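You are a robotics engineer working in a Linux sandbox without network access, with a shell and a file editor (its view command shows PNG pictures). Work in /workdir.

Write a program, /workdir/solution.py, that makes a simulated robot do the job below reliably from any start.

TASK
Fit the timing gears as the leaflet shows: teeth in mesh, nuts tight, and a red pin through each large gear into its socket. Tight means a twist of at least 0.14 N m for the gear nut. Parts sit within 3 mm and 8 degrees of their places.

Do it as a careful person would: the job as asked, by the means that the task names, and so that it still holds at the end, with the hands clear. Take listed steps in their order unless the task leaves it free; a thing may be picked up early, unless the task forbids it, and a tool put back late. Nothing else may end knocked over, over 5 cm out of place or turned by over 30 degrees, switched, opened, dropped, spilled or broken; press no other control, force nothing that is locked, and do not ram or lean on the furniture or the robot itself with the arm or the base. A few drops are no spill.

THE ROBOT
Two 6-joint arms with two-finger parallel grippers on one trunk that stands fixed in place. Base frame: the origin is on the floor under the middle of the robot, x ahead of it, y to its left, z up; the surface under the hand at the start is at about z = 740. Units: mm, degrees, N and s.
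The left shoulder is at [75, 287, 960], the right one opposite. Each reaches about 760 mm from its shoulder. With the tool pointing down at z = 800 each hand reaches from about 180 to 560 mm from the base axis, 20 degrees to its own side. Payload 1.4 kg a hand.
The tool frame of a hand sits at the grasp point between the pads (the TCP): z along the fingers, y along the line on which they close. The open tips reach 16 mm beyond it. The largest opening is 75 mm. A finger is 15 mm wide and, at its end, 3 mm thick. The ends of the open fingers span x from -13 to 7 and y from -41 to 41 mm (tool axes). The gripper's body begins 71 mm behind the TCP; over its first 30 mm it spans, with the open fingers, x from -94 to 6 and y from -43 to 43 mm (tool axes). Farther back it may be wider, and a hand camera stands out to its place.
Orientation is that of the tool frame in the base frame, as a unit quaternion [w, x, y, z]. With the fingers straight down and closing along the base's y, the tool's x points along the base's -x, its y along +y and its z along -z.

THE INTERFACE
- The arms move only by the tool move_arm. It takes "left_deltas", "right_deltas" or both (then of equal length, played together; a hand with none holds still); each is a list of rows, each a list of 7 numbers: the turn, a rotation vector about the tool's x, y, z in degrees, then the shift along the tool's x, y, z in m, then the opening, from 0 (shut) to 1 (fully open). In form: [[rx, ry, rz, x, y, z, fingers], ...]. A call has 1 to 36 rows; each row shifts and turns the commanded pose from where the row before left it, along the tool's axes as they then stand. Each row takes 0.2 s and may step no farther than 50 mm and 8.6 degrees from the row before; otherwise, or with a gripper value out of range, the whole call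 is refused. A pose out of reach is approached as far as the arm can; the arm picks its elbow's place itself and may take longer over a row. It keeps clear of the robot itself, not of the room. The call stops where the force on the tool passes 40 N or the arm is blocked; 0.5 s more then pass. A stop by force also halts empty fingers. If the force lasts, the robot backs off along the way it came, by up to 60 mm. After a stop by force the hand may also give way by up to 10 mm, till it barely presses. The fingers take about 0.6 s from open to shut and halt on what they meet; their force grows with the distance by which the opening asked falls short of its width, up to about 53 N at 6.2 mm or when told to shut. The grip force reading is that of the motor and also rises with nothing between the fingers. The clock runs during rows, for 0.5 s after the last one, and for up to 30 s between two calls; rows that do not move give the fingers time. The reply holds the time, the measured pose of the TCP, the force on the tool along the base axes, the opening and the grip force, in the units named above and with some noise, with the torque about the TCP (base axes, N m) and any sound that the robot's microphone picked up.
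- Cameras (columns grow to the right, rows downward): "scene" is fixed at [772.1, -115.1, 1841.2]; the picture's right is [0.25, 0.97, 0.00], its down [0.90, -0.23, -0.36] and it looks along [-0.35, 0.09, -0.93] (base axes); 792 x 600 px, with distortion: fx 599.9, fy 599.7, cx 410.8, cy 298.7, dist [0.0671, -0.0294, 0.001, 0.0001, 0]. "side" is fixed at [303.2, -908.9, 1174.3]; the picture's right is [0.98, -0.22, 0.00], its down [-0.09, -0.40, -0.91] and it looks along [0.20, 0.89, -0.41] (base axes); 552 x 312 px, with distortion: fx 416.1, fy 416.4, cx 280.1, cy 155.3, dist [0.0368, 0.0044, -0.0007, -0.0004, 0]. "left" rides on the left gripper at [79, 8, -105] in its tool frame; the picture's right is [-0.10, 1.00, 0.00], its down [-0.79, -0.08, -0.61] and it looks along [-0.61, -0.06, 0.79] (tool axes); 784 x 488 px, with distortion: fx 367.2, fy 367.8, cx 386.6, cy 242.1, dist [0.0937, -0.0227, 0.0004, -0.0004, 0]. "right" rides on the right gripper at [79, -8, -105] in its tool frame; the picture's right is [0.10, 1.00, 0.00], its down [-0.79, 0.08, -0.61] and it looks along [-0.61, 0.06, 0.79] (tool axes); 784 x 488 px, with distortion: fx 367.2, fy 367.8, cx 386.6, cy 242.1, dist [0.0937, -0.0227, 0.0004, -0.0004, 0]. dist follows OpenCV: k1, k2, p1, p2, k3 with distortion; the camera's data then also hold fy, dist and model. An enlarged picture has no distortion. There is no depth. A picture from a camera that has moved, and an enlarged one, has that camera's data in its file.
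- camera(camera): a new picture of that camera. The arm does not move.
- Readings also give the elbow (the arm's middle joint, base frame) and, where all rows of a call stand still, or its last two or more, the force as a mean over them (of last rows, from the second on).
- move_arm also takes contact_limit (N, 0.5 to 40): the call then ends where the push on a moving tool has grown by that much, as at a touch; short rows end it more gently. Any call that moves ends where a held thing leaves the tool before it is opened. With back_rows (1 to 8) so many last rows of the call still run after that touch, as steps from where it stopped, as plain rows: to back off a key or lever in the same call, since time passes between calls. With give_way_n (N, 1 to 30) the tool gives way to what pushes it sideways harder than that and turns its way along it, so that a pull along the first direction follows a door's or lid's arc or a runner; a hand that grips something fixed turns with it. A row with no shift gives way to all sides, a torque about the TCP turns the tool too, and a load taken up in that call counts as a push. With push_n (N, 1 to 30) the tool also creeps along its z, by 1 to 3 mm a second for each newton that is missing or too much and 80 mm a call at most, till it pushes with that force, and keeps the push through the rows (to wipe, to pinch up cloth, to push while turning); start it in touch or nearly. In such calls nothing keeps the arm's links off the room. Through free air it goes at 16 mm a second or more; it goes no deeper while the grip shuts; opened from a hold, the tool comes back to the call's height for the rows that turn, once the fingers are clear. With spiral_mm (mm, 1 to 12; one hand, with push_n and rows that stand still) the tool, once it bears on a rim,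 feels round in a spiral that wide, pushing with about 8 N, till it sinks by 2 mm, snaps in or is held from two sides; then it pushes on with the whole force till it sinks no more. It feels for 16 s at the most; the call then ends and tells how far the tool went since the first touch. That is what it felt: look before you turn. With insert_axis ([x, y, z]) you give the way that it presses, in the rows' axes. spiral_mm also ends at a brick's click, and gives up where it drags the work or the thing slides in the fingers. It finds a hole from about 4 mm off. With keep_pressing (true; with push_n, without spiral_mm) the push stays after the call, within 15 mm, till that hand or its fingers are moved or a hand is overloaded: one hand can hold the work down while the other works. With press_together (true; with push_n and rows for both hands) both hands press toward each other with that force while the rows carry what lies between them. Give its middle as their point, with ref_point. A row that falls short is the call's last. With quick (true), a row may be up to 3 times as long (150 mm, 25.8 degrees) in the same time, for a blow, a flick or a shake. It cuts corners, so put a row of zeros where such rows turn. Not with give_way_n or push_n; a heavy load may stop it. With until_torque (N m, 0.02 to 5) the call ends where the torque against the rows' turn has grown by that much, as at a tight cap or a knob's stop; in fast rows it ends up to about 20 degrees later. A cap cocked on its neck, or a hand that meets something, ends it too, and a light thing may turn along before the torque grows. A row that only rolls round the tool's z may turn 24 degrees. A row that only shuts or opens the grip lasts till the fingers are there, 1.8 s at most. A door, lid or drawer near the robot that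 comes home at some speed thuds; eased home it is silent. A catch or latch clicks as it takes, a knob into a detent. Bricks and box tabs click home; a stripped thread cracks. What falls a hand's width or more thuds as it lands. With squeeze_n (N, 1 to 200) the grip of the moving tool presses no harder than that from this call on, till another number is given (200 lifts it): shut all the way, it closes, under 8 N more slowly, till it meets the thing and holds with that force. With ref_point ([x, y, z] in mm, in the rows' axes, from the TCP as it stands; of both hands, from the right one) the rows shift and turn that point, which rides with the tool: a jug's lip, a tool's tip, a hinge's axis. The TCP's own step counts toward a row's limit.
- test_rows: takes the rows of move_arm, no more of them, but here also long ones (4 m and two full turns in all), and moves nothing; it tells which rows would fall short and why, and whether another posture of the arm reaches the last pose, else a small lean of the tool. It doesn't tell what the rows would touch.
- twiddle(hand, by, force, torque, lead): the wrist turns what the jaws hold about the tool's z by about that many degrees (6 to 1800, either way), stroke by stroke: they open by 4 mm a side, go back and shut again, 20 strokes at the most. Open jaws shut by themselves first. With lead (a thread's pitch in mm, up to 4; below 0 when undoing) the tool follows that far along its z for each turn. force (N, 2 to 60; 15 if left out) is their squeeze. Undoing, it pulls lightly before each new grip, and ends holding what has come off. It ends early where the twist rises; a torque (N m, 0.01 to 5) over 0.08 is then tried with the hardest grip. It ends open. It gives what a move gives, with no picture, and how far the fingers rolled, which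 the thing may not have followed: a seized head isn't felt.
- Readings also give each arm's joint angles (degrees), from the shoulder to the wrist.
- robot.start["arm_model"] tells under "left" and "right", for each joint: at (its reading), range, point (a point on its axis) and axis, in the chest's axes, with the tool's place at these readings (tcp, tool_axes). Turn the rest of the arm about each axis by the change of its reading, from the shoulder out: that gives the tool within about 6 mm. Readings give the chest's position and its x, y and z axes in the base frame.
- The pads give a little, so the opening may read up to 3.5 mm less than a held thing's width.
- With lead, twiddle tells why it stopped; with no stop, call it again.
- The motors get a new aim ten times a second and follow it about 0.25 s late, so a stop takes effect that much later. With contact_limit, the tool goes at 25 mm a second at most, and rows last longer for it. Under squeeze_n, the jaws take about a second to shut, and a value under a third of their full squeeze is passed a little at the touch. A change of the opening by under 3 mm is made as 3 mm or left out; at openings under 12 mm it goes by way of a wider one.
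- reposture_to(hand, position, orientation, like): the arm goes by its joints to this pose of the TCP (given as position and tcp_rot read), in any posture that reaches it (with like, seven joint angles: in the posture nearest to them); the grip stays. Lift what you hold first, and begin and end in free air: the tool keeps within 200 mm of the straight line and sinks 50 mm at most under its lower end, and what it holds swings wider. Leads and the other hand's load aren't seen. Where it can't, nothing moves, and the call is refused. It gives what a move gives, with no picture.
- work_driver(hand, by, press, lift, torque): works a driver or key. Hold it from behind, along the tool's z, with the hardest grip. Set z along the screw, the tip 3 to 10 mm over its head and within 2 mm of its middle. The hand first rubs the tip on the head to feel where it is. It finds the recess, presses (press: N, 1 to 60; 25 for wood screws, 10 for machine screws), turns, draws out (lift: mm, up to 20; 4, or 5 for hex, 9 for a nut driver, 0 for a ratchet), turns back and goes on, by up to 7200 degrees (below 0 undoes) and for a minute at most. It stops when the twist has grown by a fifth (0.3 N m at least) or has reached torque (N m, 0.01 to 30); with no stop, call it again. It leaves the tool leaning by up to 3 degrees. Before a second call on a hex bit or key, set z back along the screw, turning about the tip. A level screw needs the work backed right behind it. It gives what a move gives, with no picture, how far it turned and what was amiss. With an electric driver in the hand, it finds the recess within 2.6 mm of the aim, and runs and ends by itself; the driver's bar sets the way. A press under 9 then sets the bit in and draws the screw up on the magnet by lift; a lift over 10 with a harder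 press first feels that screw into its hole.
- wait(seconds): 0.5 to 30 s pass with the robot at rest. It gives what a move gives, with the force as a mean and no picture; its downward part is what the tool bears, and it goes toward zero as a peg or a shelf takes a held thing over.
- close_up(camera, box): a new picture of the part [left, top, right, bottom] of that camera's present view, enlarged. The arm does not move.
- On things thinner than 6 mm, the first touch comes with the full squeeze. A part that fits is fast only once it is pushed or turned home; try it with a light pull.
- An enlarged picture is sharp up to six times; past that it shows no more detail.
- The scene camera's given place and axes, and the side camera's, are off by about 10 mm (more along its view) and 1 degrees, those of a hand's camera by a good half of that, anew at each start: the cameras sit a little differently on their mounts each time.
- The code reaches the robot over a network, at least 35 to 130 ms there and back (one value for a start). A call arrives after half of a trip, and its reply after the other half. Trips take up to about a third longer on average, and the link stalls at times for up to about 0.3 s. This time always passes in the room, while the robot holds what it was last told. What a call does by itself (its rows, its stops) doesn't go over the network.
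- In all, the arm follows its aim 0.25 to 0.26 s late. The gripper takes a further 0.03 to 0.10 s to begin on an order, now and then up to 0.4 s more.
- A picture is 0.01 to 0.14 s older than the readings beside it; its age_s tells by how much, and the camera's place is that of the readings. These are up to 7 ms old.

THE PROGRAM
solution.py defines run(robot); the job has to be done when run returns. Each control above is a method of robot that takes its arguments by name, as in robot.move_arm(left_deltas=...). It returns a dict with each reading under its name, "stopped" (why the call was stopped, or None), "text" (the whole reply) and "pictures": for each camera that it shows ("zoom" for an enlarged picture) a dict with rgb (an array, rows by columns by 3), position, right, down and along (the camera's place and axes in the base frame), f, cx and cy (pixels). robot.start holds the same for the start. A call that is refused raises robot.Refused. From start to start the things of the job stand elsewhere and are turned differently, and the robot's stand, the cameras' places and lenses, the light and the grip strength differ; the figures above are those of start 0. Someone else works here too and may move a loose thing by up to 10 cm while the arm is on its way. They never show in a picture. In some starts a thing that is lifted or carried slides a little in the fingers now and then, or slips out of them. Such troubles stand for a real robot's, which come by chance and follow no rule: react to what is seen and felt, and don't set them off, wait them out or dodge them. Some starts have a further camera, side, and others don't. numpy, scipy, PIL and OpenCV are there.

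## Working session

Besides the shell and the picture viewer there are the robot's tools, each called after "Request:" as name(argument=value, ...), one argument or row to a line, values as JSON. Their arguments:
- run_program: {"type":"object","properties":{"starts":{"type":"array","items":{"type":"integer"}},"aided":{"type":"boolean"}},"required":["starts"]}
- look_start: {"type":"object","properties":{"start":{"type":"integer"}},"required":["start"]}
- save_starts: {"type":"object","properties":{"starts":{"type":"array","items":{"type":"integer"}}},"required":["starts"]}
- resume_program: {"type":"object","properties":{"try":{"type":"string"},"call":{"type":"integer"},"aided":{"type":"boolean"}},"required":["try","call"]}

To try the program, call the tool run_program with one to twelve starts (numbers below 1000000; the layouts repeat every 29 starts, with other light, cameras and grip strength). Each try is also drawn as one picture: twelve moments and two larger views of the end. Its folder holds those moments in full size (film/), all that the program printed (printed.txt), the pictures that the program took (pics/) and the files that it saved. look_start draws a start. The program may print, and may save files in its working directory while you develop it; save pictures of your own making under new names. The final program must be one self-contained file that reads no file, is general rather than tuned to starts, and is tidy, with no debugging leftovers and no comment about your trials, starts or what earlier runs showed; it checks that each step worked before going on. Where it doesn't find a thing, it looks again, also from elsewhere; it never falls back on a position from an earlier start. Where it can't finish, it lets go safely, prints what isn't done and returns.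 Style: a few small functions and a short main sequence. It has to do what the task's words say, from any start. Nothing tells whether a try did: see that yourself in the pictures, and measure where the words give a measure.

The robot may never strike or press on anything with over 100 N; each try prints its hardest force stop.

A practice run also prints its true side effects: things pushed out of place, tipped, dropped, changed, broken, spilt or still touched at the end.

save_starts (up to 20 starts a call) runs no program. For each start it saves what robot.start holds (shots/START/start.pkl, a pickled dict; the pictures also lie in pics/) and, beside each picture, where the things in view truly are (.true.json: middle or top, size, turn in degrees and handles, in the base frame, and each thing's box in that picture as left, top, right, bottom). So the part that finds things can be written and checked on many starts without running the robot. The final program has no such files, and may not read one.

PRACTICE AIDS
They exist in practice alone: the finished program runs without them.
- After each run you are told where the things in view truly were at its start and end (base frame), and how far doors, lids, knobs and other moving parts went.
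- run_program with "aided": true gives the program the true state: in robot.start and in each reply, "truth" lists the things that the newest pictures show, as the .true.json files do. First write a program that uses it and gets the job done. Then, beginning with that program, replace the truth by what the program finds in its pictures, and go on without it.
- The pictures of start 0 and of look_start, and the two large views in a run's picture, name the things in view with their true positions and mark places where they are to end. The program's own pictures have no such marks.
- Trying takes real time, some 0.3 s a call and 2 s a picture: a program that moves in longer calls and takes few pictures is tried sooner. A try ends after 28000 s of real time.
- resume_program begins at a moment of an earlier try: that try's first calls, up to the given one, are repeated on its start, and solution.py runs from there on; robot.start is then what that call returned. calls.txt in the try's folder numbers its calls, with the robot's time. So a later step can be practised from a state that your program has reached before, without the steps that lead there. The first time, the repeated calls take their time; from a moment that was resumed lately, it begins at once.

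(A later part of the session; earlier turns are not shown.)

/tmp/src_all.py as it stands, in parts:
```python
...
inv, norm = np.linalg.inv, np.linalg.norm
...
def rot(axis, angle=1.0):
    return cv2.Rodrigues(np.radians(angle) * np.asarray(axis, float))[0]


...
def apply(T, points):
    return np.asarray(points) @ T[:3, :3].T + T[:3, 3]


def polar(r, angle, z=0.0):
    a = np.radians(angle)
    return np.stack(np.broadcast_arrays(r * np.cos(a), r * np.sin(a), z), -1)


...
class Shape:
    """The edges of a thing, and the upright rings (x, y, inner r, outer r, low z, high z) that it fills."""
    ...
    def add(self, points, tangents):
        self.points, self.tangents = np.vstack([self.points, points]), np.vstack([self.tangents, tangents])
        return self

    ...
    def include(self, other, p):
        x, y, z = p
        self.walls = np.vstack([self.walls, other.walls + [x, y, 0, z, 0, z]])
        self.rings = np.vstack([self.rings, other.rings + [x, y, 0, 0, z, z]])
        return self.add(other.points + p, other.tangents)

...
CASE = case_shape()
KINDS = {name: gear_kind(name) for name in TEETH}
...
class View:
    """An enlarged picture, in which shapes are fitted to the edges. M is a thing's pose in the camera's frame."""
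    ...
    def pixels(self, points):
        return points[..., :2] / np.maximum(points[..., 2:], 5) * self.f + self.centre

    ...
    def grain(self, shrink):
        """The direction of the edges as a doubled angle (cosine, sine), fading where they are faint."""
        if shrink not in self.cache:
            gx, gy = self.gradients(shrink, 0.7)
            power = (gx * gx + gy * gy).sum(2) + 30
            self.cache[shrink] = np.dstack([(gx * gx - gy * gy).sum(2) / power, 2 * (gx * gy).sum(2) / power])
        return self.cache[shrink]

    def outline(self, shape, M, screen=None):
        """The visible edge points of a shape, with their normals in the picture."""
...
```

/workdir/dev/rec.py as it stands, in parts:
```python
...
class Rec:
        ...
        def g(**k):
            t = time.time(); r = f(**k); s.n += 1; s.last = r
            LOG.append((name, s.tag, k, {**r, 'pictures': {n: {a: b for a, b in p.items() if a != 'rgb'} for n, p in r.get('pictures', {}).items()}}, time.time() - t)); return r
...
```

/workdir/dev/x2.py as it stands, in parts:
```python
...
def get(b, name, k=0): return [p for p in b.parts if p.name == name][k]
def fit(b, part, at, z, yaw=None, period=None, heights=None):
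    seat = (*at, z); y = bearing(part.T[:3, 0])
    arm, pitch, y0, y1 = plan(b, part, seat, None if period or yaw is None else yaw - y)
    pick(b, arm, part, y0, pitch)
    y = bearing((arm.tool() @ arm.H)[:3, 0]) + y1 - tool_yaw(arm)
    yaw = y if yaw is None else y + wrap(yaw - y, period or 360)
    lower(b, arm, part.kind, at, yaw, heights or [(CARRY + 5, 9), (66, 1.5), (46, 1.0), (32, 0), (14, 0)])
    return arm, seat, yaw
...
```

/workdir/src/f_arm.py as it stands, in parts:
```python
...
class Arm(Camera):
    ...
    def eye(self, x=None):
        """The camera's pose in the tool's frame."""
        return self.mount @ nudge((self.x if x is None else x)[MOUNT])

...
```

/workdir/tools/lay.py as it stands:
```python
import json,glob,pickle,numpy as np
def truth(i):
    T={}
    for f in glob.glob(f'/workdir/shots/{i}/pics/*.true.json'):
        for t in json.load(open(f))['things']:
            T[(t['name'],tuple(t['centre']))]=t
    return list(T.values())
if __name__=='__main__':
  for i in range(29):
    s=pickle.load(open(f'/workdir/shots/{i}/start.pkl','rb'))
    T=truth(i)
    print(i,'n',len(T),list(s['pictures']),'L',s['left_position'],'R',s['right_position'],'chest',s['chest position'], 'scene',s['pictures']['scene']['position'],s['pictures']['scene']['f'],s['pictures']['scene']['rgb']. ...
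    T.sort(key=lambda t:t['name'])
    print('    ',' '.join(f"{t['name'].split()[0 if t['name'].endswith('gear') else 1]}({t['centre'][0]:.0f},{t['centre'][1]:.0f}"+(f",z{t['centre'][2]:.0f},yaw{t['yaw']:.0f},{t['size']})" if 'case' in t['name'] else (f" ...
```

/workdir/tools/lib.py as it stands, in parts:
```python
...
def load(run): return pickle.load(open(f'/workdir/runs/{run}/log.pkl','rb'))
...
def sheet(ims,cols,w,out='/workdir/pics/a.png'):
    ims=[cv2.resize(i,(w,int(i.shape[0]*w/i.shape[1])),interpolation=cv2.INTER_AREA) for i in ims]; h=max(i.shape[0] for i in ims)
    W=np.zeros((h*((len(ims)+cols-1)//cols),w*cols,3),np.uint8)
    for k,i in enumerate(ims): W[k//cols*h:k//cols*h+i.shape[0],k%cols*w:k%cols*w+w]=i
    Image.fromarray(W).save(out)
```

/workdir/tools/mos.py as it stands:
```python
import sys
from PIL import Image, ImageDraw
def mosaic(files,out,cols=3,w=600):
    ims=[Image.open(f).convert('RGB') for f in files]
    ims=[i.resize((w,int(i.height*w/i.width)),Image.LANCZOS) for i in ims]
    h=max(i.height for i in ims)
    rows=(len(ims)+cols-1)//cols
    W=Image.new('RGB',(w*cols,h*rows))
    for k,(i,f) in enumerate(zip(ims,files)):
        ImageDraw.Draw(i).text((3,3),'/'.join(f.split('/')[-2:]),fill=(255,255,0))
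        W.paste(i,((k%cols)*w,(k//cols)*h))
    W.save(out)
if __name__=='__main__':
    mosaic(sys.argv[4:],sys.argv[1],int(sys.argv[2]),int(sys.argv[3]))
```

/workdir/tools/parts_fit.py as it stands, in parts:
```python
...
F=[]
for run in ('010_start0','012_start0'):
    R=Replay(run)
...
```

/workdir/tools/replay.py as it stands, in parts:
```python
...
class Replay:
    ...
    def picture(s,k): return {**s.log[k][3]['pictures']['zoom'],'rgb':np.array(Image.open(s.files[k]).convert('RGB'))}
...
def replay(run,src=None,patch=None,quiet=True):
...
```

```bash
cd /workdir; head -3 runs/017_start0/printed.txt; python3 - <<'E'
import pickle
s,L=pickle.load(open('runs/017_start0/log.pkl','rb'))
print(L[-2][3]['text'][:900]); print(L[-2][3]['stopped'])
for t in L[-1][3]['truth']:
    if 'pin' in t['name'] or 'leaf' in t['name']: print(t)
E
python3 tools/mos.py pics/a.png 2 780 runs/017_start0/ov/0022_1.jpg runs/017_start0/ov/0026_1.jpg runs/017_start0/ov/0038_1.jpg runs/017_start0/ov/0040_1.jpg
```

```text
[3 t616] turn 0.3 False yaw 32.3 30.1 [1.2 0.7 0.2] [ 0.05  0.04 -0.05] 16.0 stopped in row 4 (right hand): the torque grew by the amount asked; the commanded pose is now the measured one []
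[5 t618] part nut 0.74 [-0.02  0.02 46.85 -0.14 -0.13 89.83] was [ 0.    0.   46.3   0.    0.   90.12]
[8 t622] turn 0.45 False yaw 30.1 28.8 [0.7 0.9 1.6] [ 0.09  0.12 -0.05] 16.0 stopped in row 4 (right hand): the torque grew by the amount asked; the commanded pose is now the measured one []
t: 684.2
left_position: [516.3, -35.5, 794.5]
left_tcp_rot: [0.235, 0.55, 0.781, -0.183]
left_wrist_force: [-5.0, 2.7, 7.4]
left_mean force: [-2.59, 1.93, 7.28]
left_ft_torque: [0.0, 0.06, -0.04]
left_width: 12.8
left_finger_force: 53.2
left_joint angles: [32.3, 59.1, 0.0, 61.6, 31.7, 68.3, -32.6]
left_elbow: [268.1, 168.1, 1096.2]
right_position: [130.6, -512.4, 1098.9]
right_tcp_rot: [0.244, 0.553, 0.777, -0.175]
right_wrist_force: [-0.2, 0.1, 0.3]
right_mean force: [0.31, -0.21, 0.22]
right_ft_torque: [-0.03, 0.02, 0.0]
right_width: 75.0
right_finger_force: 0.1
right_joint angles: [-71.7, -26.3, 0.0, 100.5, 70.9, 89.7, -0.7]
right_elbow: [30.0, -208.1, 1196.9]
left joints allow a turn about the tool's z of: [80.0, -150.0]
the left tool went since the first touch: [0.3, 0.3, -0.5]
chest position: [-0.1, 0.1, 960.0]
chest axes: [[1.0, 0.0, 0.0002], [0.0, 1.0, 0.0], [-0.0002, 0.0, 1.0]]
None
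{'name': 'timing pin', 'centre': [699.0, -402.0, 766.0], 'size': [14.0, 14.0, 52.0], 'yaw': -101.0, 'tilt': 0, 'foot_top_z': [740.0, 792.0]}
{'name': 'timing pin', 'centre': [515.0, -48.0, 774.0], 'size': [14.0, 14.0, 52.0], 'yaw': 142.0, 'tilt': 1, 'foot_top_z': [748.0, 800.0]}
```

View /workdir/pics/a.png

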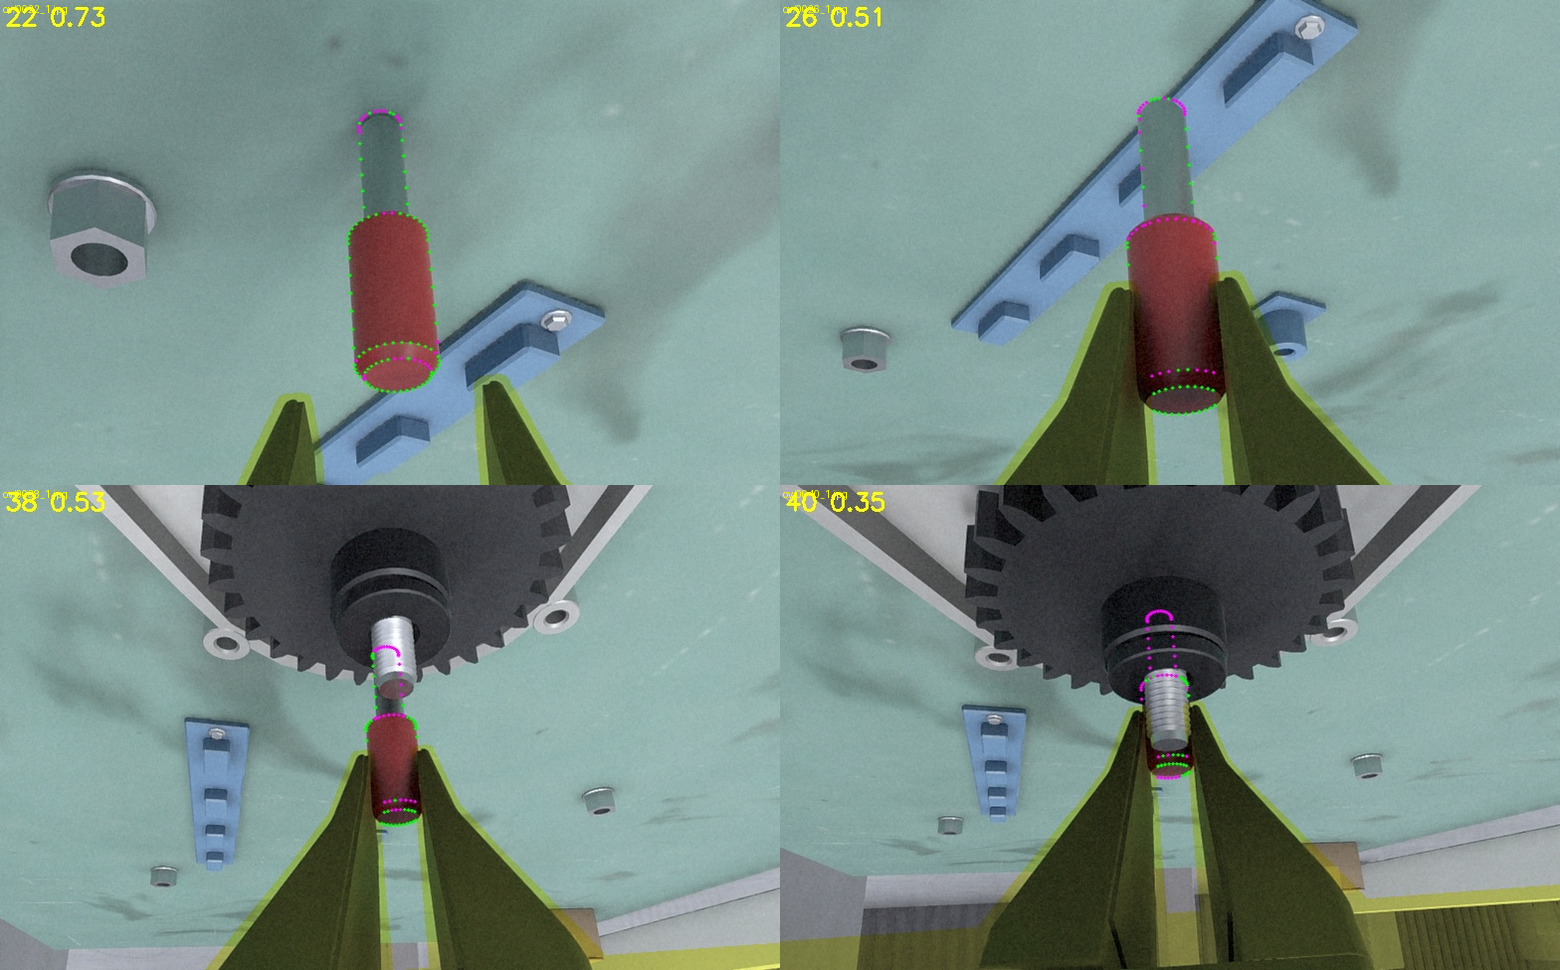

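```bash
cd /workdir
cat > tools/top.py <<'E'
from lib import *
from replay import Replay
def views(run):
    R=Replay(run); return R,[View(R.picture(k)) for k,l in enumerate(R.log) if l[0]=='close_up' and l[2]['camera']=='scene']
def top(vs,eye,cell=0.8,z=14):
    xs,ys=np.arange(170,830,cell),np.arange(-680,680,cell); P=np.stack(np.broadcast_arrays(xs[:,None],ys,z),-1).astype(np.float32)
    out=np.zeros(P.shape,np.uint8); best=np.full(P.shape[:2],1.0)
    for v in vs:
        uv=v.pixels(apply(inv(eye),P)).astype(np.float32); d=abs(2*uv/v.size-1).max(-1)
        im=cv2.remap(v.rgb,uv,None,cv2.INTER_LINEAR); m=d<best; out[m]=im[m]; best[m]=d[m]
    return out
if __name__=='__main__':
    ims=[]
    for run in sys.argv[1:]:
        R,vs=views(run); t=time.time(); ims.append(top(vs,vs[0].given)); print(time.time()-t,[round(1200/v.f,2) for v in vs],vs[0].size)
        print([t for l in R.log for t in l[3].get('truth',[]) if t['name'] in('leaflet',) or 'box' in t['name']][:1], {t['name'] for l in R.log for t in l[3].get('truth',[])})
    sheet(ims,2,1000)
E
cd tools; python3 top.py 016_start{0,1,2,3,4,5}
```

```text
0.9399499893188477 [0.75, 0.69, 0.67, 0.7, 0.85, 0.77, 0.75, 0.79] [792 600]
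[] {'idler bush', 'pump gear', 'timing case', 'idler gear', 'gear washer', 'gear nut', 'cam gear', 'crank gear', 'timing pin'}
0.8513517379760742 [0.65, 0.69, 0.78, 0.97, 0.62, 0.66, 0.75, 0.93] [792 600]
[] {'idler bush', 'pump gear', 'timing case', 'idler gear', 'gear washer', 'gear nut', 'cam gear', 'crank gear', 'timing pin'}
0.864436149597168 [0.7, 0.69, 0.74, 0.83, 0.72, 0.71, 0.75, 0.86] [792 600]
[] {'idler bush', 'pump gear', 'timing case', 'idler gear', 'gear washer', 'gear nut', 'cam gear', 'crank gear', 'timing pin'}
0.8831830024719238 [0.78, 0.72, 0.71, 0.74, 0.87, 0.8, 0.78, 0.83] [792 600]
[] {'idler bush', 'pump gear', 'timing case', 'idler gear', 'gear washer', 'gear nut', 'cam gear', 'crank gear', 'timing pin'}
0.8702185153961182 [0.54, 0.54, 0.56, 0.61, 0.51, 0.52, 0.54, 0.59] [792 600]
[] {'idler bush', 'pump gear', 'timing case', 'idler gear', 'gear washer', 'gear nut', 'cam gear', 'crank gear', 'timing pin'}
0.8251383304595947 [0.7, 0.69, 0.73, 0.82, 0.76, 0.75, 0.8, 0.9] [792 600]
[] {'idler bush', 'pump gear', 'timing case', 'idler gear', 'gear washer', 'gear nut', 'cam gear', 'crank gear', 'timing pin'}
```

View /workdir/pics/a.png

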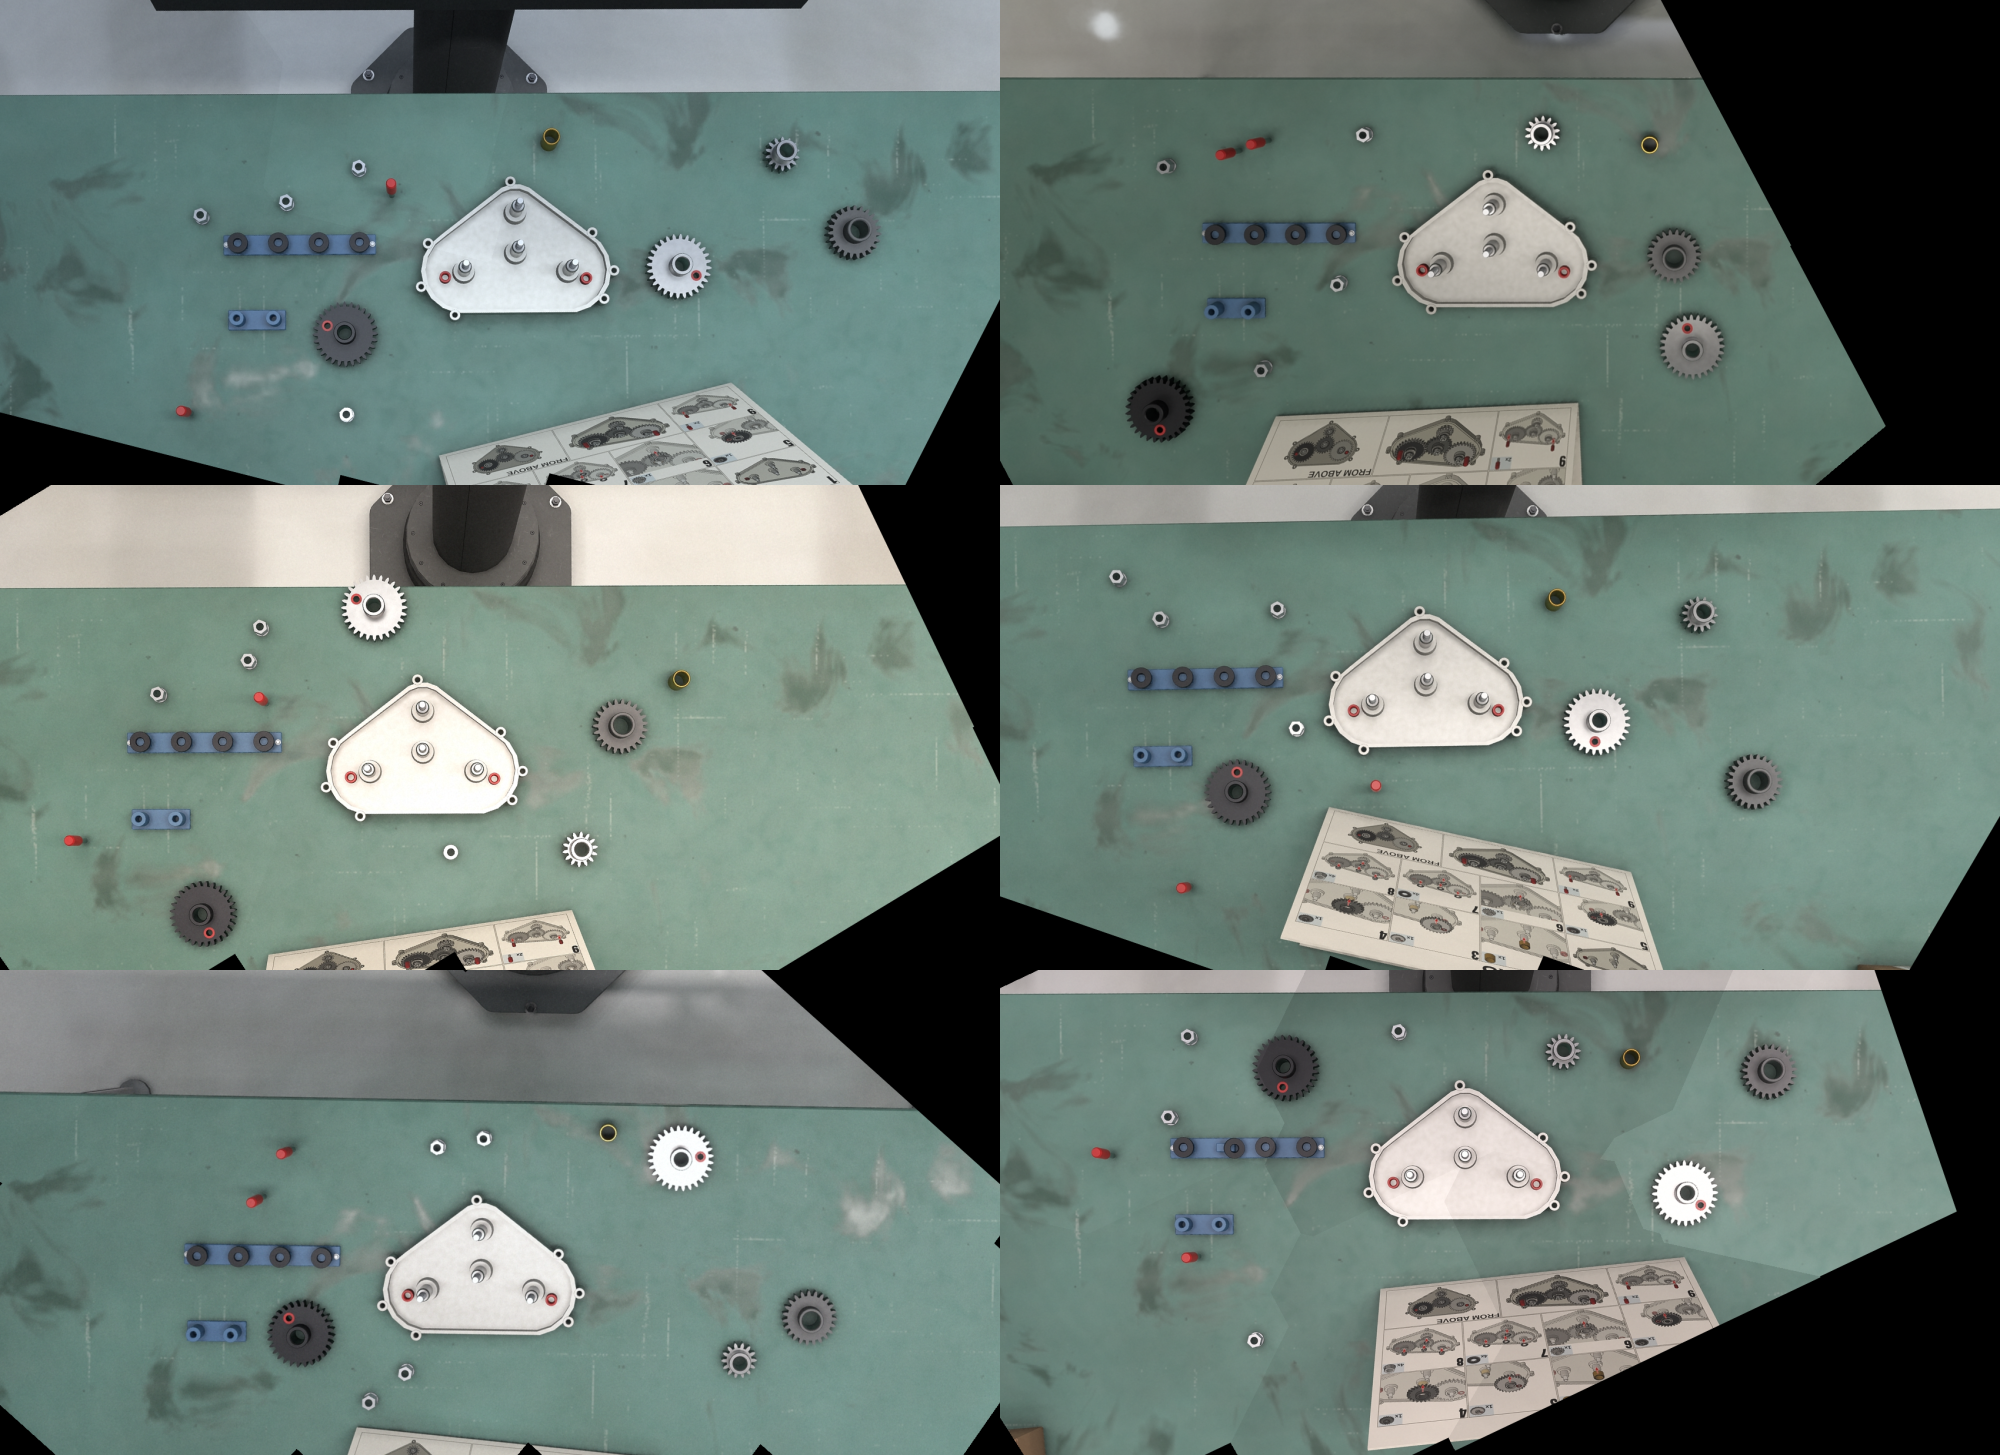

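```bash
cd /workdir; cat > tools/top2.py <<'E'
from top import *
class Top(View):
    def __init__(s,rgb): s.rgb=rgb; s.cache={}
    def matches(s,shape,level,turns,shrink=1):
        cell=0.8*shrink; keep=abs(shape.points[:,2]-level)<1.0; half=int(norm(shape.points[keep,:2],axis=1).max()/cell)+2; g=s.grain(shrink); sc=[]
        for turn in turns:
            P,T=shape.points[keep]@rot(Z,-turn),shape.tangents[keep]@rot(Z,-turn)
            K=np.zeros((2*half+1,2*half+1,2),np.float32)
            np.add.at(K,tuple(np.round(P[:,:2]/cell).astype(int).T+half),np.c_[T[:,0]**2-T[:,1]**2,-2*T[:,0]*T[:,1]]/len(P))
            sc.append(sum(cv2.filter2D(g[...,c],-1,K[...,c]) for c in (0,1)))
        best=np.max(sc,0); pk=np.argwhere((best==cv2.dilate(best,np.ones((half,half))))&(best>0.15))
        out=[(best[i,j],170+(i+.5)*cell-.4,-680+(j+.5)*cell-.4,turns[np.argmax([a[i,j] for a in sc])]) for i,j in pk]
        return sorted(out,reverse=True)
if __name__=='__main__':
  ims=[]
  for run in sys.argv[1:]:
    R,vs=views(run); T=Top(top(vs,vs[0].given)); t=time.time(); print(run)
    f=lambda m,n:' '.join('%.2f(%d,%d,%d)'%k for k in m[:n])
    print('  case',f(T.matches(CASE,16.6,np.arange(-180,180,4),3),3),round(time.time()-t,1))
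    for name,level,n,k in (('cam',11,5,4),('idler',11,5,3),('crank',11,5,3),('nut',12.65,4,9),('washer',3.9,1,7),('bush',24,1,5)):
        K=KINDS[name]; print('  ',name,f(T.matches(K.shape,level,np.arange(n)*K.period/n),k),round(time.time()-t,1))
    sm=cv2.resize(T.rgb,None,fx=.2,fy=.2,interpolation=cv2.INTER_AREA).astype(float)+6; c=np.log(sm[...,1:2]/sm[...,::2]); c0=np.median(c[40:130,60:280].reshape(-1,2),0); print(c0)
    d=norm(c-c0,axis=2); ims.append(cv2.applyColorMap(np.clip(d*500,0,255).astype(np.uint8),cv2.COLORMAP_TURBO)[...,::-1])
  sheet(ims,2,800)
E
cd tools; python3 top2.py 016_start{0,1,2,3,4,5}
```

```text
016_start0
  case 0.66(511,21,0) 0.19(629,228,100) 0.19(799,240,-148) 1.0
   cam 0.60(531,243,10) 0.29(624,-210,0) 0.19(478,488,10) 0.19(586,-239,7) 1.6
   idler 0.49(485,482,6) 0.30(524,240,0) 0.23(630,-206,9) 2.0
   crank 0.66(378,384,0) 0.25(553,248,5) 0.24(518,226,20) 2.4
   nut 0.92(462,-407,45) 0.92(442,-291,45) 0.91(733,-209,15) 0.90(396,-192,45) 0.79(602,-308,30) 0.78(602,-359,30) 0.73(546,-74,15) 0.71(547,116,15) 0.69(275,43,45) 2.7
   washer 0.79(498,-301,0) 0.79(498,-191,0) 0.78(498,-246,0) 0.77(499,-357,0) 0.64(624,-208,0) 0.58(529,243,0) 0.55(361,67,0) 2.8
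   bush 0.89(355,69,0) 0.83(530,247,0) 0.79(374,388,0) 0.73(622,-211,0) 0.63(735,-208,0) 2.9
[0.27 0.02]
016_start1
  case 0.73(504,-9,0) 0.21(689,-381,-132) 0.21(814,-165,-176) 1.0
   cam 0.63(728,-465,5) 0.50(642,260,2) 0.19(590,251,7) 0.18(511,87,0) 1.5
   idler 0.47(518,236,0) 0.26(649,258,6) 0.21(722,-460,9) 1.8
   crank 0.71(351,57,0) 0.26(625,274,15) 0.25(623,250,0) 2.2
   nut 0.96(558,-222,45) 0.96(674,-325,30) 0.95(397,-458,45) 0.93(354,-187,0) 0.76(754,-463,15) 0.73(594,-392,45) 0.72(540,86,15) 0.72(594,-343,30) 0.71(538,-106,30) 2.6
   washer 0.78(489,-335,0) 0.78(490,-223,0) 0.77(490,-279,0) 0.76(489,-388,0) 0.64(352,58,0) 0.57(351,-186,0) 0.56(362,205,0) 2.7
   bush 0.93(366,203,0) 0.85(350,55,0) 0.79(645,261,0) 0.64(732,-470,0) 0.58(516,236,0) 2.7
[0.21 0.09]
016_start2
  case 0.75(533,-105,0) 0.18(691,-453,-36) 0.18(696,-167,176) 1.0
   cam 0.69(336,-171,0) 0.43(754,-404,7) 0.20(297,-197,5) 0.19(504,159,2) 1.5
   idler 0.80(498,164,3) 0.30(330,-164,3) 0.22(745,-398,6) 1.9
   crank 0.86(665,108,20) 0.25(345,-191,15) 0.23(345,-151,10) 2.3
   nut 0.95(408,-343,30) 0.95(453,-467,45) 0.93(362,-327,15) 0.85(669,-67,45) 0.80(555,-31,0) 0.78(570,-7,45) 0.78(528,-105,45) 0.77(567,-202,15) 0.77(624,-492,15) 2.6
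   washer 0.83(518,-378,0) 0.83(518,-434,0) 0.81(519,-490,0) 0.80(518,-322,0) 0.74(754,-403,0) 0.68(436,242,0) 0.66(558,-31,0) 2.7
   bush 0.92(433,246,0) 0.89(333,-172,0) 0.85(665,111,0) 0.75(754,-407,0) 0.71(558,-30,0) 2.8
[0.16 0.1 ]
016_start3
  case 0.58(439,-100,0) 0.25(557,-67,-148) 0.25(754,-59,-4) 1.0
   cam 0.54(491,132,7) 0.43(587,-357,0) 0.21(578,352,2) 0.19(438,35,2) 1.5
   idler 0.66(573,346,0) 0.31(485,137,9) 0.20(591,-350,3) 1.9
   crank 0.55(345,271,10) 0.27(514,135,5) 0.25(503,112,20) 2.3
   nut 0.97(294,-522,30) 0.96(337,-303,0) 0.93(499,-277,30) 0.93(350,-464,45) 0.78(537,-488,45) 0.77(476,-199,45) 0.75(475,-2,15) 0.75(560,-358,45) 0.74(536,-438,45) 2.6
   washer 0.79(429,-375,0) 0.79(430,-432,0) 0.79(428,-319,0) 0.77(431,-488,0) 0.66(327,74,0) 0.63(492,131,0) 0.60(590,-357,0) 2.7
   bush 0.91(322,77,0) 0.91(490,135,0) 0.86(341,276,0) 0.82(586,-359,0) 0.67(502,-276,0) 2.8
[0.19 0.08]
016_start4
  case 0.58(581,-26,0) 0.23(437,72,-180) 0.23(434,-119,-180) 1.0
   cam 0.69(426,245,5) 0.42(666,-271,7) 0.19(639,-118,7) 0.19(397,271,2) 1.6
   idler 0.76(643,420,9) 0.31(433,240,12) 0.23(664,-260,9) 2.0
   crank 0.72(701,324,15) 0.27(419,266,5) 0.24(432,224,5) 2.4
   nut 0.97(758,-179,0) 0.94(411,-86,0) 0.92(719,-129,45) 0.89(399,-23,0) 0.76(666,-417,15) 0.76(643,-287,15) 0.73(617,69,30) 0.73(666,-367,45) 0.73(613,-125,15) 2.8
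   washer 0.80(560,-356,0) 0.80(561,-299,0) 0.79(559,-412,0) 0.78(562,-243,0) 0.59(423,246,0) 0.57(399,-23,0) 0.56(758,-179,0) 2.9
   bush 0.92(391,146,0) 0.86(427,246,0) 0.81(705,326,0) 0.70(669,-275,0) 0.66(398,-21,0) 3.0
[0.21 0.05]
016_start5
  case 0.76(425,-47,0) 0.21(722,-74,16) 0.19(564,280,32) 1.1
   cam 0.59(473,251,0) 0.43(302,-292,5) 0.19(486,-137,10) 0.19(303,373,2) 1.7
   idler 0.70(307,366,0) 0.30(465,253,12) 0.18(295,-297,6) 2.1
   crank 0.84(280,85,15) 0.24(455,237,15) 0.24(495,254,20) 2.5
   nut 0.97(252,-138,45) 0.97(369,-452,30) 0.95(259,-425,0) 0.95(674,-335,45) 0.81(449,-122,30) 0.79(448,26,15) 0.77(422,-47,30) 0.77(459,-145,15) 0.77(461,49,15) 2.8
   washer 0.83(410,-432,0) 0.83(450,24,0) 0.82(410,-319,0) 0.80(412,-361,0) 0.79(410,-263,0) 0.77(423,-47,0) 0.74(450,-120,0) 2.9
   bush 0.95(288,178,0) 0.88(473,254,0) 0.82(278,87,0) 0.71(300,-295,0) 0.71(446,25,0) 3.0
[0.16 0.06]
```

View /workdir/pics/a.png

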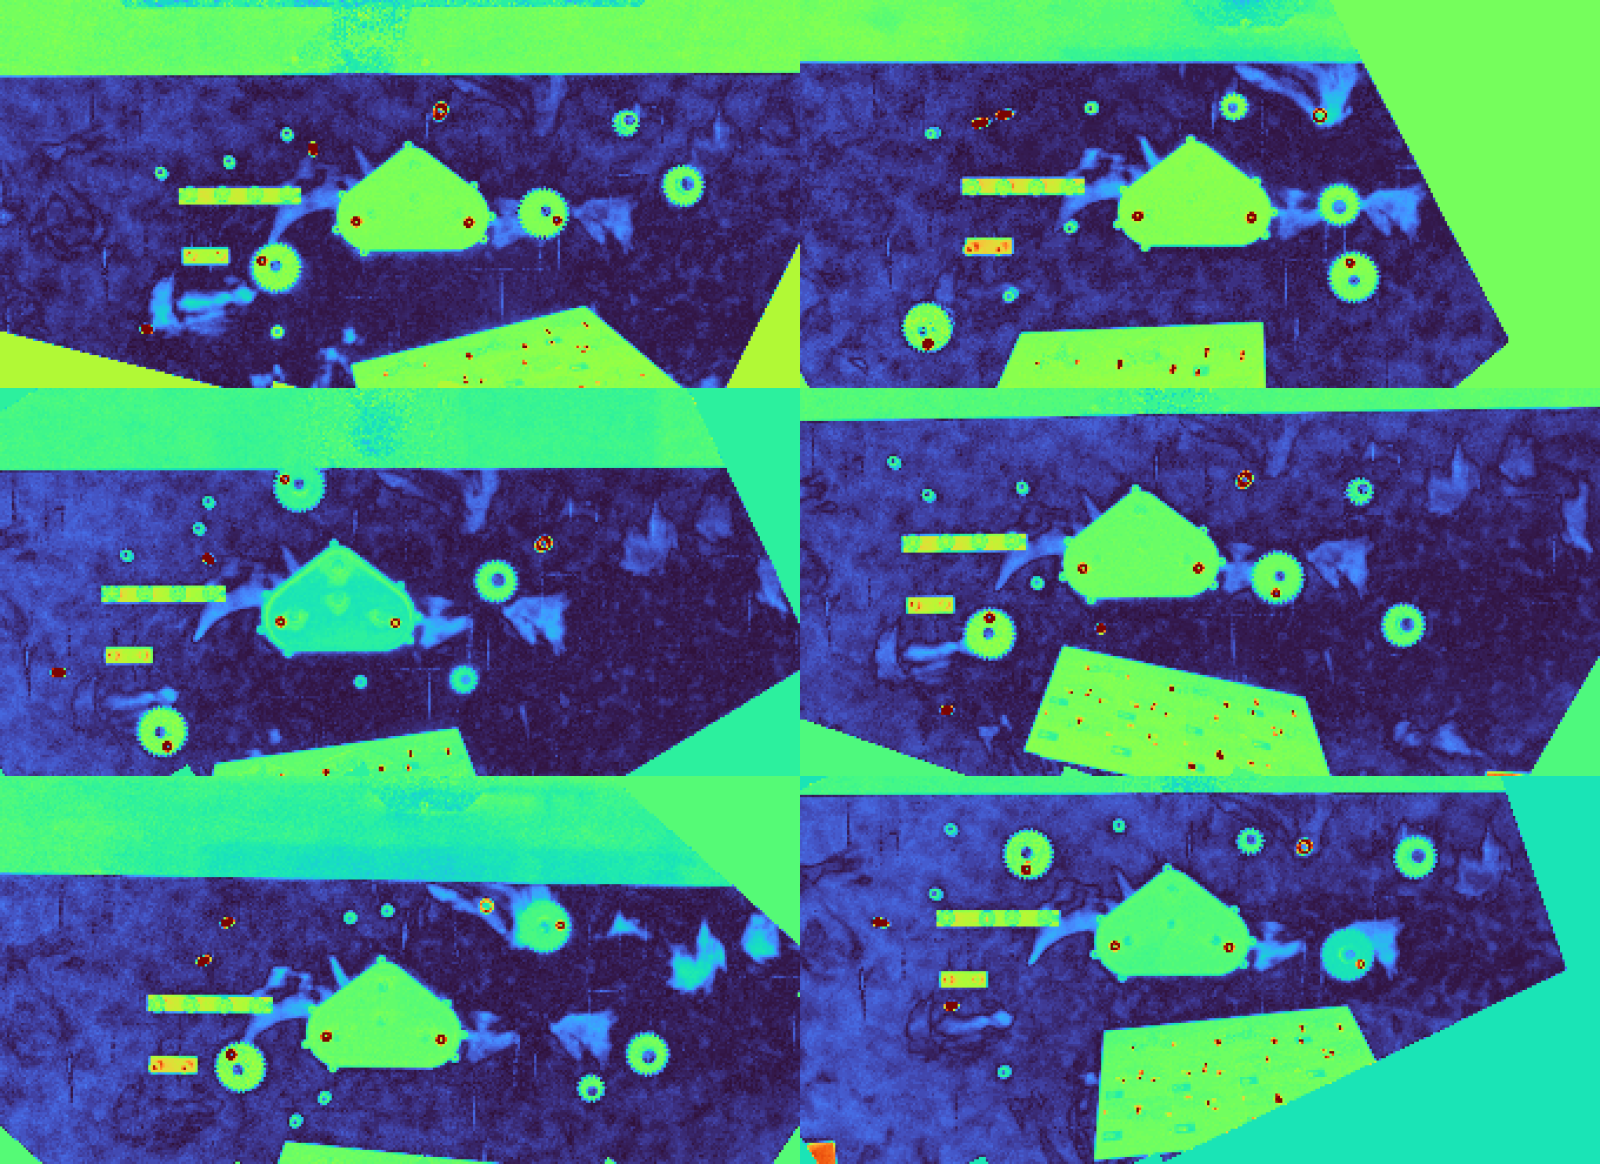

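```bash
cd /workdir/tools; python3 - <<'E'
from lay import truth
for i in range(29):
    for t in truth(i):
        if t.get('tilt',0)>2 or t['name'] not in ('idler bush','pump gear','timing case','idler gear','gear washer','gear nut','cam gear','crank gear','timing pin'): print(i,t)
E
cat > t2.py <<'E'
from lib import *
from replay import *
import replay
for run in ('012_start0','013_start0','017_start0'):
    R=Replay(run); 
    data=[]
    def patch(G,R_):
        f=G['View'].fit
        def g(view,shape,M,spread,screen=None):
            r=f(view,shape,M,spread,screen)
            if len(shape.points)>900 and len(shape.rings)>20: data.append((R_.k-1,view.covered.copy(),shape,M,spread,r))
            return r
        G['View'].fit=g
    replay.replay(run,patch=patch)
    for k,cov,shape,M,spread,r in data[::2]:
        v=View(R.picture(k)); v.covered=cov
        S=Shape().include(CASE,np.zeros(3)); S.rings=shape.rings
        s,F,I=v.fit(S,M,spread); n=len(v.outline(S,F)[0])
        c=np.array([0,0,55.]); print(run,k,'old %.2f new %.2f'%(r[0],s),n,apply(inv(r[1])@F,c)-c, np.sqrt(np.diag(inv(I+1e-6*np.eye(6)))))
E
python3 t2.py
```

```text
5 {'name': 'gear washer', 'centre': [416.0, -365.0, 753.0], 'size': [28.0, 28.0, 4.0], 'yaw': -86.0, 'tilt': 31, 'foot_top_z': [742.0, 764.0], 'box': [18, 259, 59, 282]}
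18 {'name': 'gear washer', 'centre': [467.0, -129.0, 753.0], 'size': [28.0, 28.0, 4.0], 'yaw': -93.0, 'tilt': 30, 'foot_top_z': [742.0, 764.0], 'box': [159, 241, 184, 262]}
20 {'name': 'gear washer', 'centre': [467.0, -416.0, 753.0], 'size': [28.0, 28.0, 4.0], 'yaw': -85.0, 'tilt': 31, 'foot_top_z': [741.0, 764.0], 'box': [6, 311, 42, 330]}
23 {'name': 'timing pin', 'centre': [639.0, -343.0, 747.0], 'size': [14.0, 14.0, 52.0], 'yaw': -10.0, 'tilt': 90, 'foot_top_z': [739.0, 755.0], 'box': [96, 345, 112, 351]}
012_start0 1 old 0.61 new 0.73 485 [-0.05 -0.04 -0.04] [0.04 0.04 0.05 0.03 0.04 0.02]
012_start0 14 old 0.66 new 0.77 473 [-0.08 -0.04 -0.02] [0.04 0.04 0.05 0.03 0.03 0.02]
012_start0 28 old 0.72 new 0.82 310 [-0.09 -0.1   0.04] [0.08 0.06 0.05 0.04 0.05 0.05]
012_start0 35 old 0.65 new 0.75 327 [-0.05 -0.08  0.02] [0.09 0.07 0.06 0.04 0.05 0.05]
012_start0 51 old 0.58 new 0.86 325 [-0.04 -0.03 -0.07] [0.05 0.05 0.04 0.03 0.04 0.04]
012_start0 62 old 0.54 new 0.76 383 [-0.03 -0.02 -0.07] [0.05 0.05 0.05 0.03 0.04 0.03]
012_start0 75 old 0.57 new 0.79 238 [ 0.04  0.11 -0.19] [0.1  0.07 0.08 0.05 0.07 0.05]
012_start0 84 old 0.55 new 0.77 304 [ 0.   -0.   -0.12] [0.08 0.07 0.08 0.04 0.05 0.04]
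012_start0 100 old 0.60 new 0.83 256 [ 0.02  0.08 -0.23] [0.07 0.09 0.09 0.08 0.05 0.05]
012_start0 111 old 0.53 new 0.72 314 [ 0.02  0.09 -0.27] [0.06 0.08 0.08 0.06 0.05 0.05]
012_start0 125 old 0.47 new 0.86 229 [-0.12 -0.02 -0.04] [0.05 0.06 0.05 0.04 0.04 0.04]
013_start0 1 old 0.49 new 0.86 224 [-0.1   0.05 -0.06] [0.05 0.06 0.05 0.04 0.04 0.04]
013_start0 4 old 0.49 new 0.87 219 [-0.06  0.08 -0.11] [0.05 0.06 0.05 0.04 0.04 0.04]
013_start0 8 old 0.55 new 0.87 244 [-0.06  0.04 -0.02] [0.03 0.08 0.05 0.04 0.03 0.04]
013_start0 12 old 0.49 new 0.73 251 [-0.01 -0.03 -0.1 ] [0.08 0.05 0.06 0.03 0.05 0.03]
017_start0 27 old 0.78 new 0.89 164 [-0.08  0.    0.09] [0.13 0.2  0.27 0.07 0.07 0.07]
017_start0 33 old 0.62 new 0.89 96 [-0.14  0.27  0.04] [0.22 0.19 0.36 0.21 0.14 0.13]
017_start0 39 old 0.60 new 0.76 71 [-0.06  0.43  0.07] [0.4  0.29 0.22 0.18 0.2  0.24]
```

```bash
cd /workdir/tools; cat > t3.py <<'E'
from top2 import *
for run in sys.argv[1:]:
    R,vs=views(run); rgb=top(vs,vs[0].given); T=Top(rgb)
    c=np.log((lambda a:a[...,1:2]/a[...,::2])(cv2.blur(rgb,(3,3)).astype(float)+6)); seen=rgb.any(2)
    g=c[seen][::50]; o=np.argsort(g.sum(1)); c0=g[o[int(.55*len(o)):int(.8*len(o))]].mean(0); c=c-c0
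    def ring(x,y,r):
        P=polar(r,np.arange(0,360,15))[:,:2]+[x-170,y+680]; i,j=(P/0.8).round().astype(int).T; return np.median(c[i,j],0)
    m=lambda n,l,k:T.matches(KINDS[n].shape,l,np.arange(k)*KINDS[n].period/k)
    cs=T.matches(CASE,16.6,np.arange(-8,9,4),3)[0]; w=m('washer',3.9,1)
    red=cv2.blur(-c[...,0],(11,11)); i,j=np.unravel_index((red*seen).argmax(),red.shape)
    print(run,'c0',c0,'case',ring(cs[1],cs[2],35),'nut',ring(*m('nut',12.65,4)[0][1:3],7),'bush',ring(*m('bush',24,1)[0][1:3],11),'washer',ring(*w[0][1:3],10),'blue',ring(cs[1]+87,cs[2]-352,3),'red',c[i,j],'pump',ring(*m('cam',11,5)[1][1:3],30))
E
python3 t3.py 016_start{0,1,2,3,4,5}
```

```text
016_start0 c0 [0.27 0.03] case [-0.24 -0.05] nut [-0.22 -0.1 ] bush [-0.34  0.4 ] washer [-0.23 -0.12] blue [-0.03 -0.26] red [-1.15 -0.09] pump [-0.23 -0.1 ]
016_start1 c0 [0.22 0.1 ] case [-0.25 -0.05] nut [-0.23 -0.09] bush [-0.32  0.41] washer [-0.24 -0.12] blue [ 0.04 -0.31] red [-1.4 -0.1] pump [-0.24 -0.07]
016_start2 c0 [0.17 0.1 ] case [-0.17 -0.07] nut [-0.19 -0.1 ] bush [-0.27  0.39] washer [-0.21 -0.12] blue [ 0.01 -0.27] red [-1.3  -0.06] pump [-0.22 -0.1 ]
016_start3 c0 [0.21 0.08] case [-0.23 -0.04] nut [-0.21 -0.09] bush [-0.36  0.44] washer [-0.22 -0.11] blue [ 0.   -0.27] red [-1.05 -0.06] pump [-0.23 -0.11]
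016_start4 c0 [0.22 0.06] case [-0.23 -0.04] nut [-0.22 -0.08] bush [-0.23  0.25] washer [-0.24 -0.11] blue [ 0.02 -0.3 ] red [-1.14 -0.07] pump [-0.24 -0.1 ]
016_start5 c0 [0.19 0.07] case [-0.23 -0.05] nut [-0.21 -0.09] bush [-0.37  0.42] washer [-0.23 -0.11] blue [-0.03 -0.27] red [-1.3  -0.08] pump [-0.23 -0.11]
```

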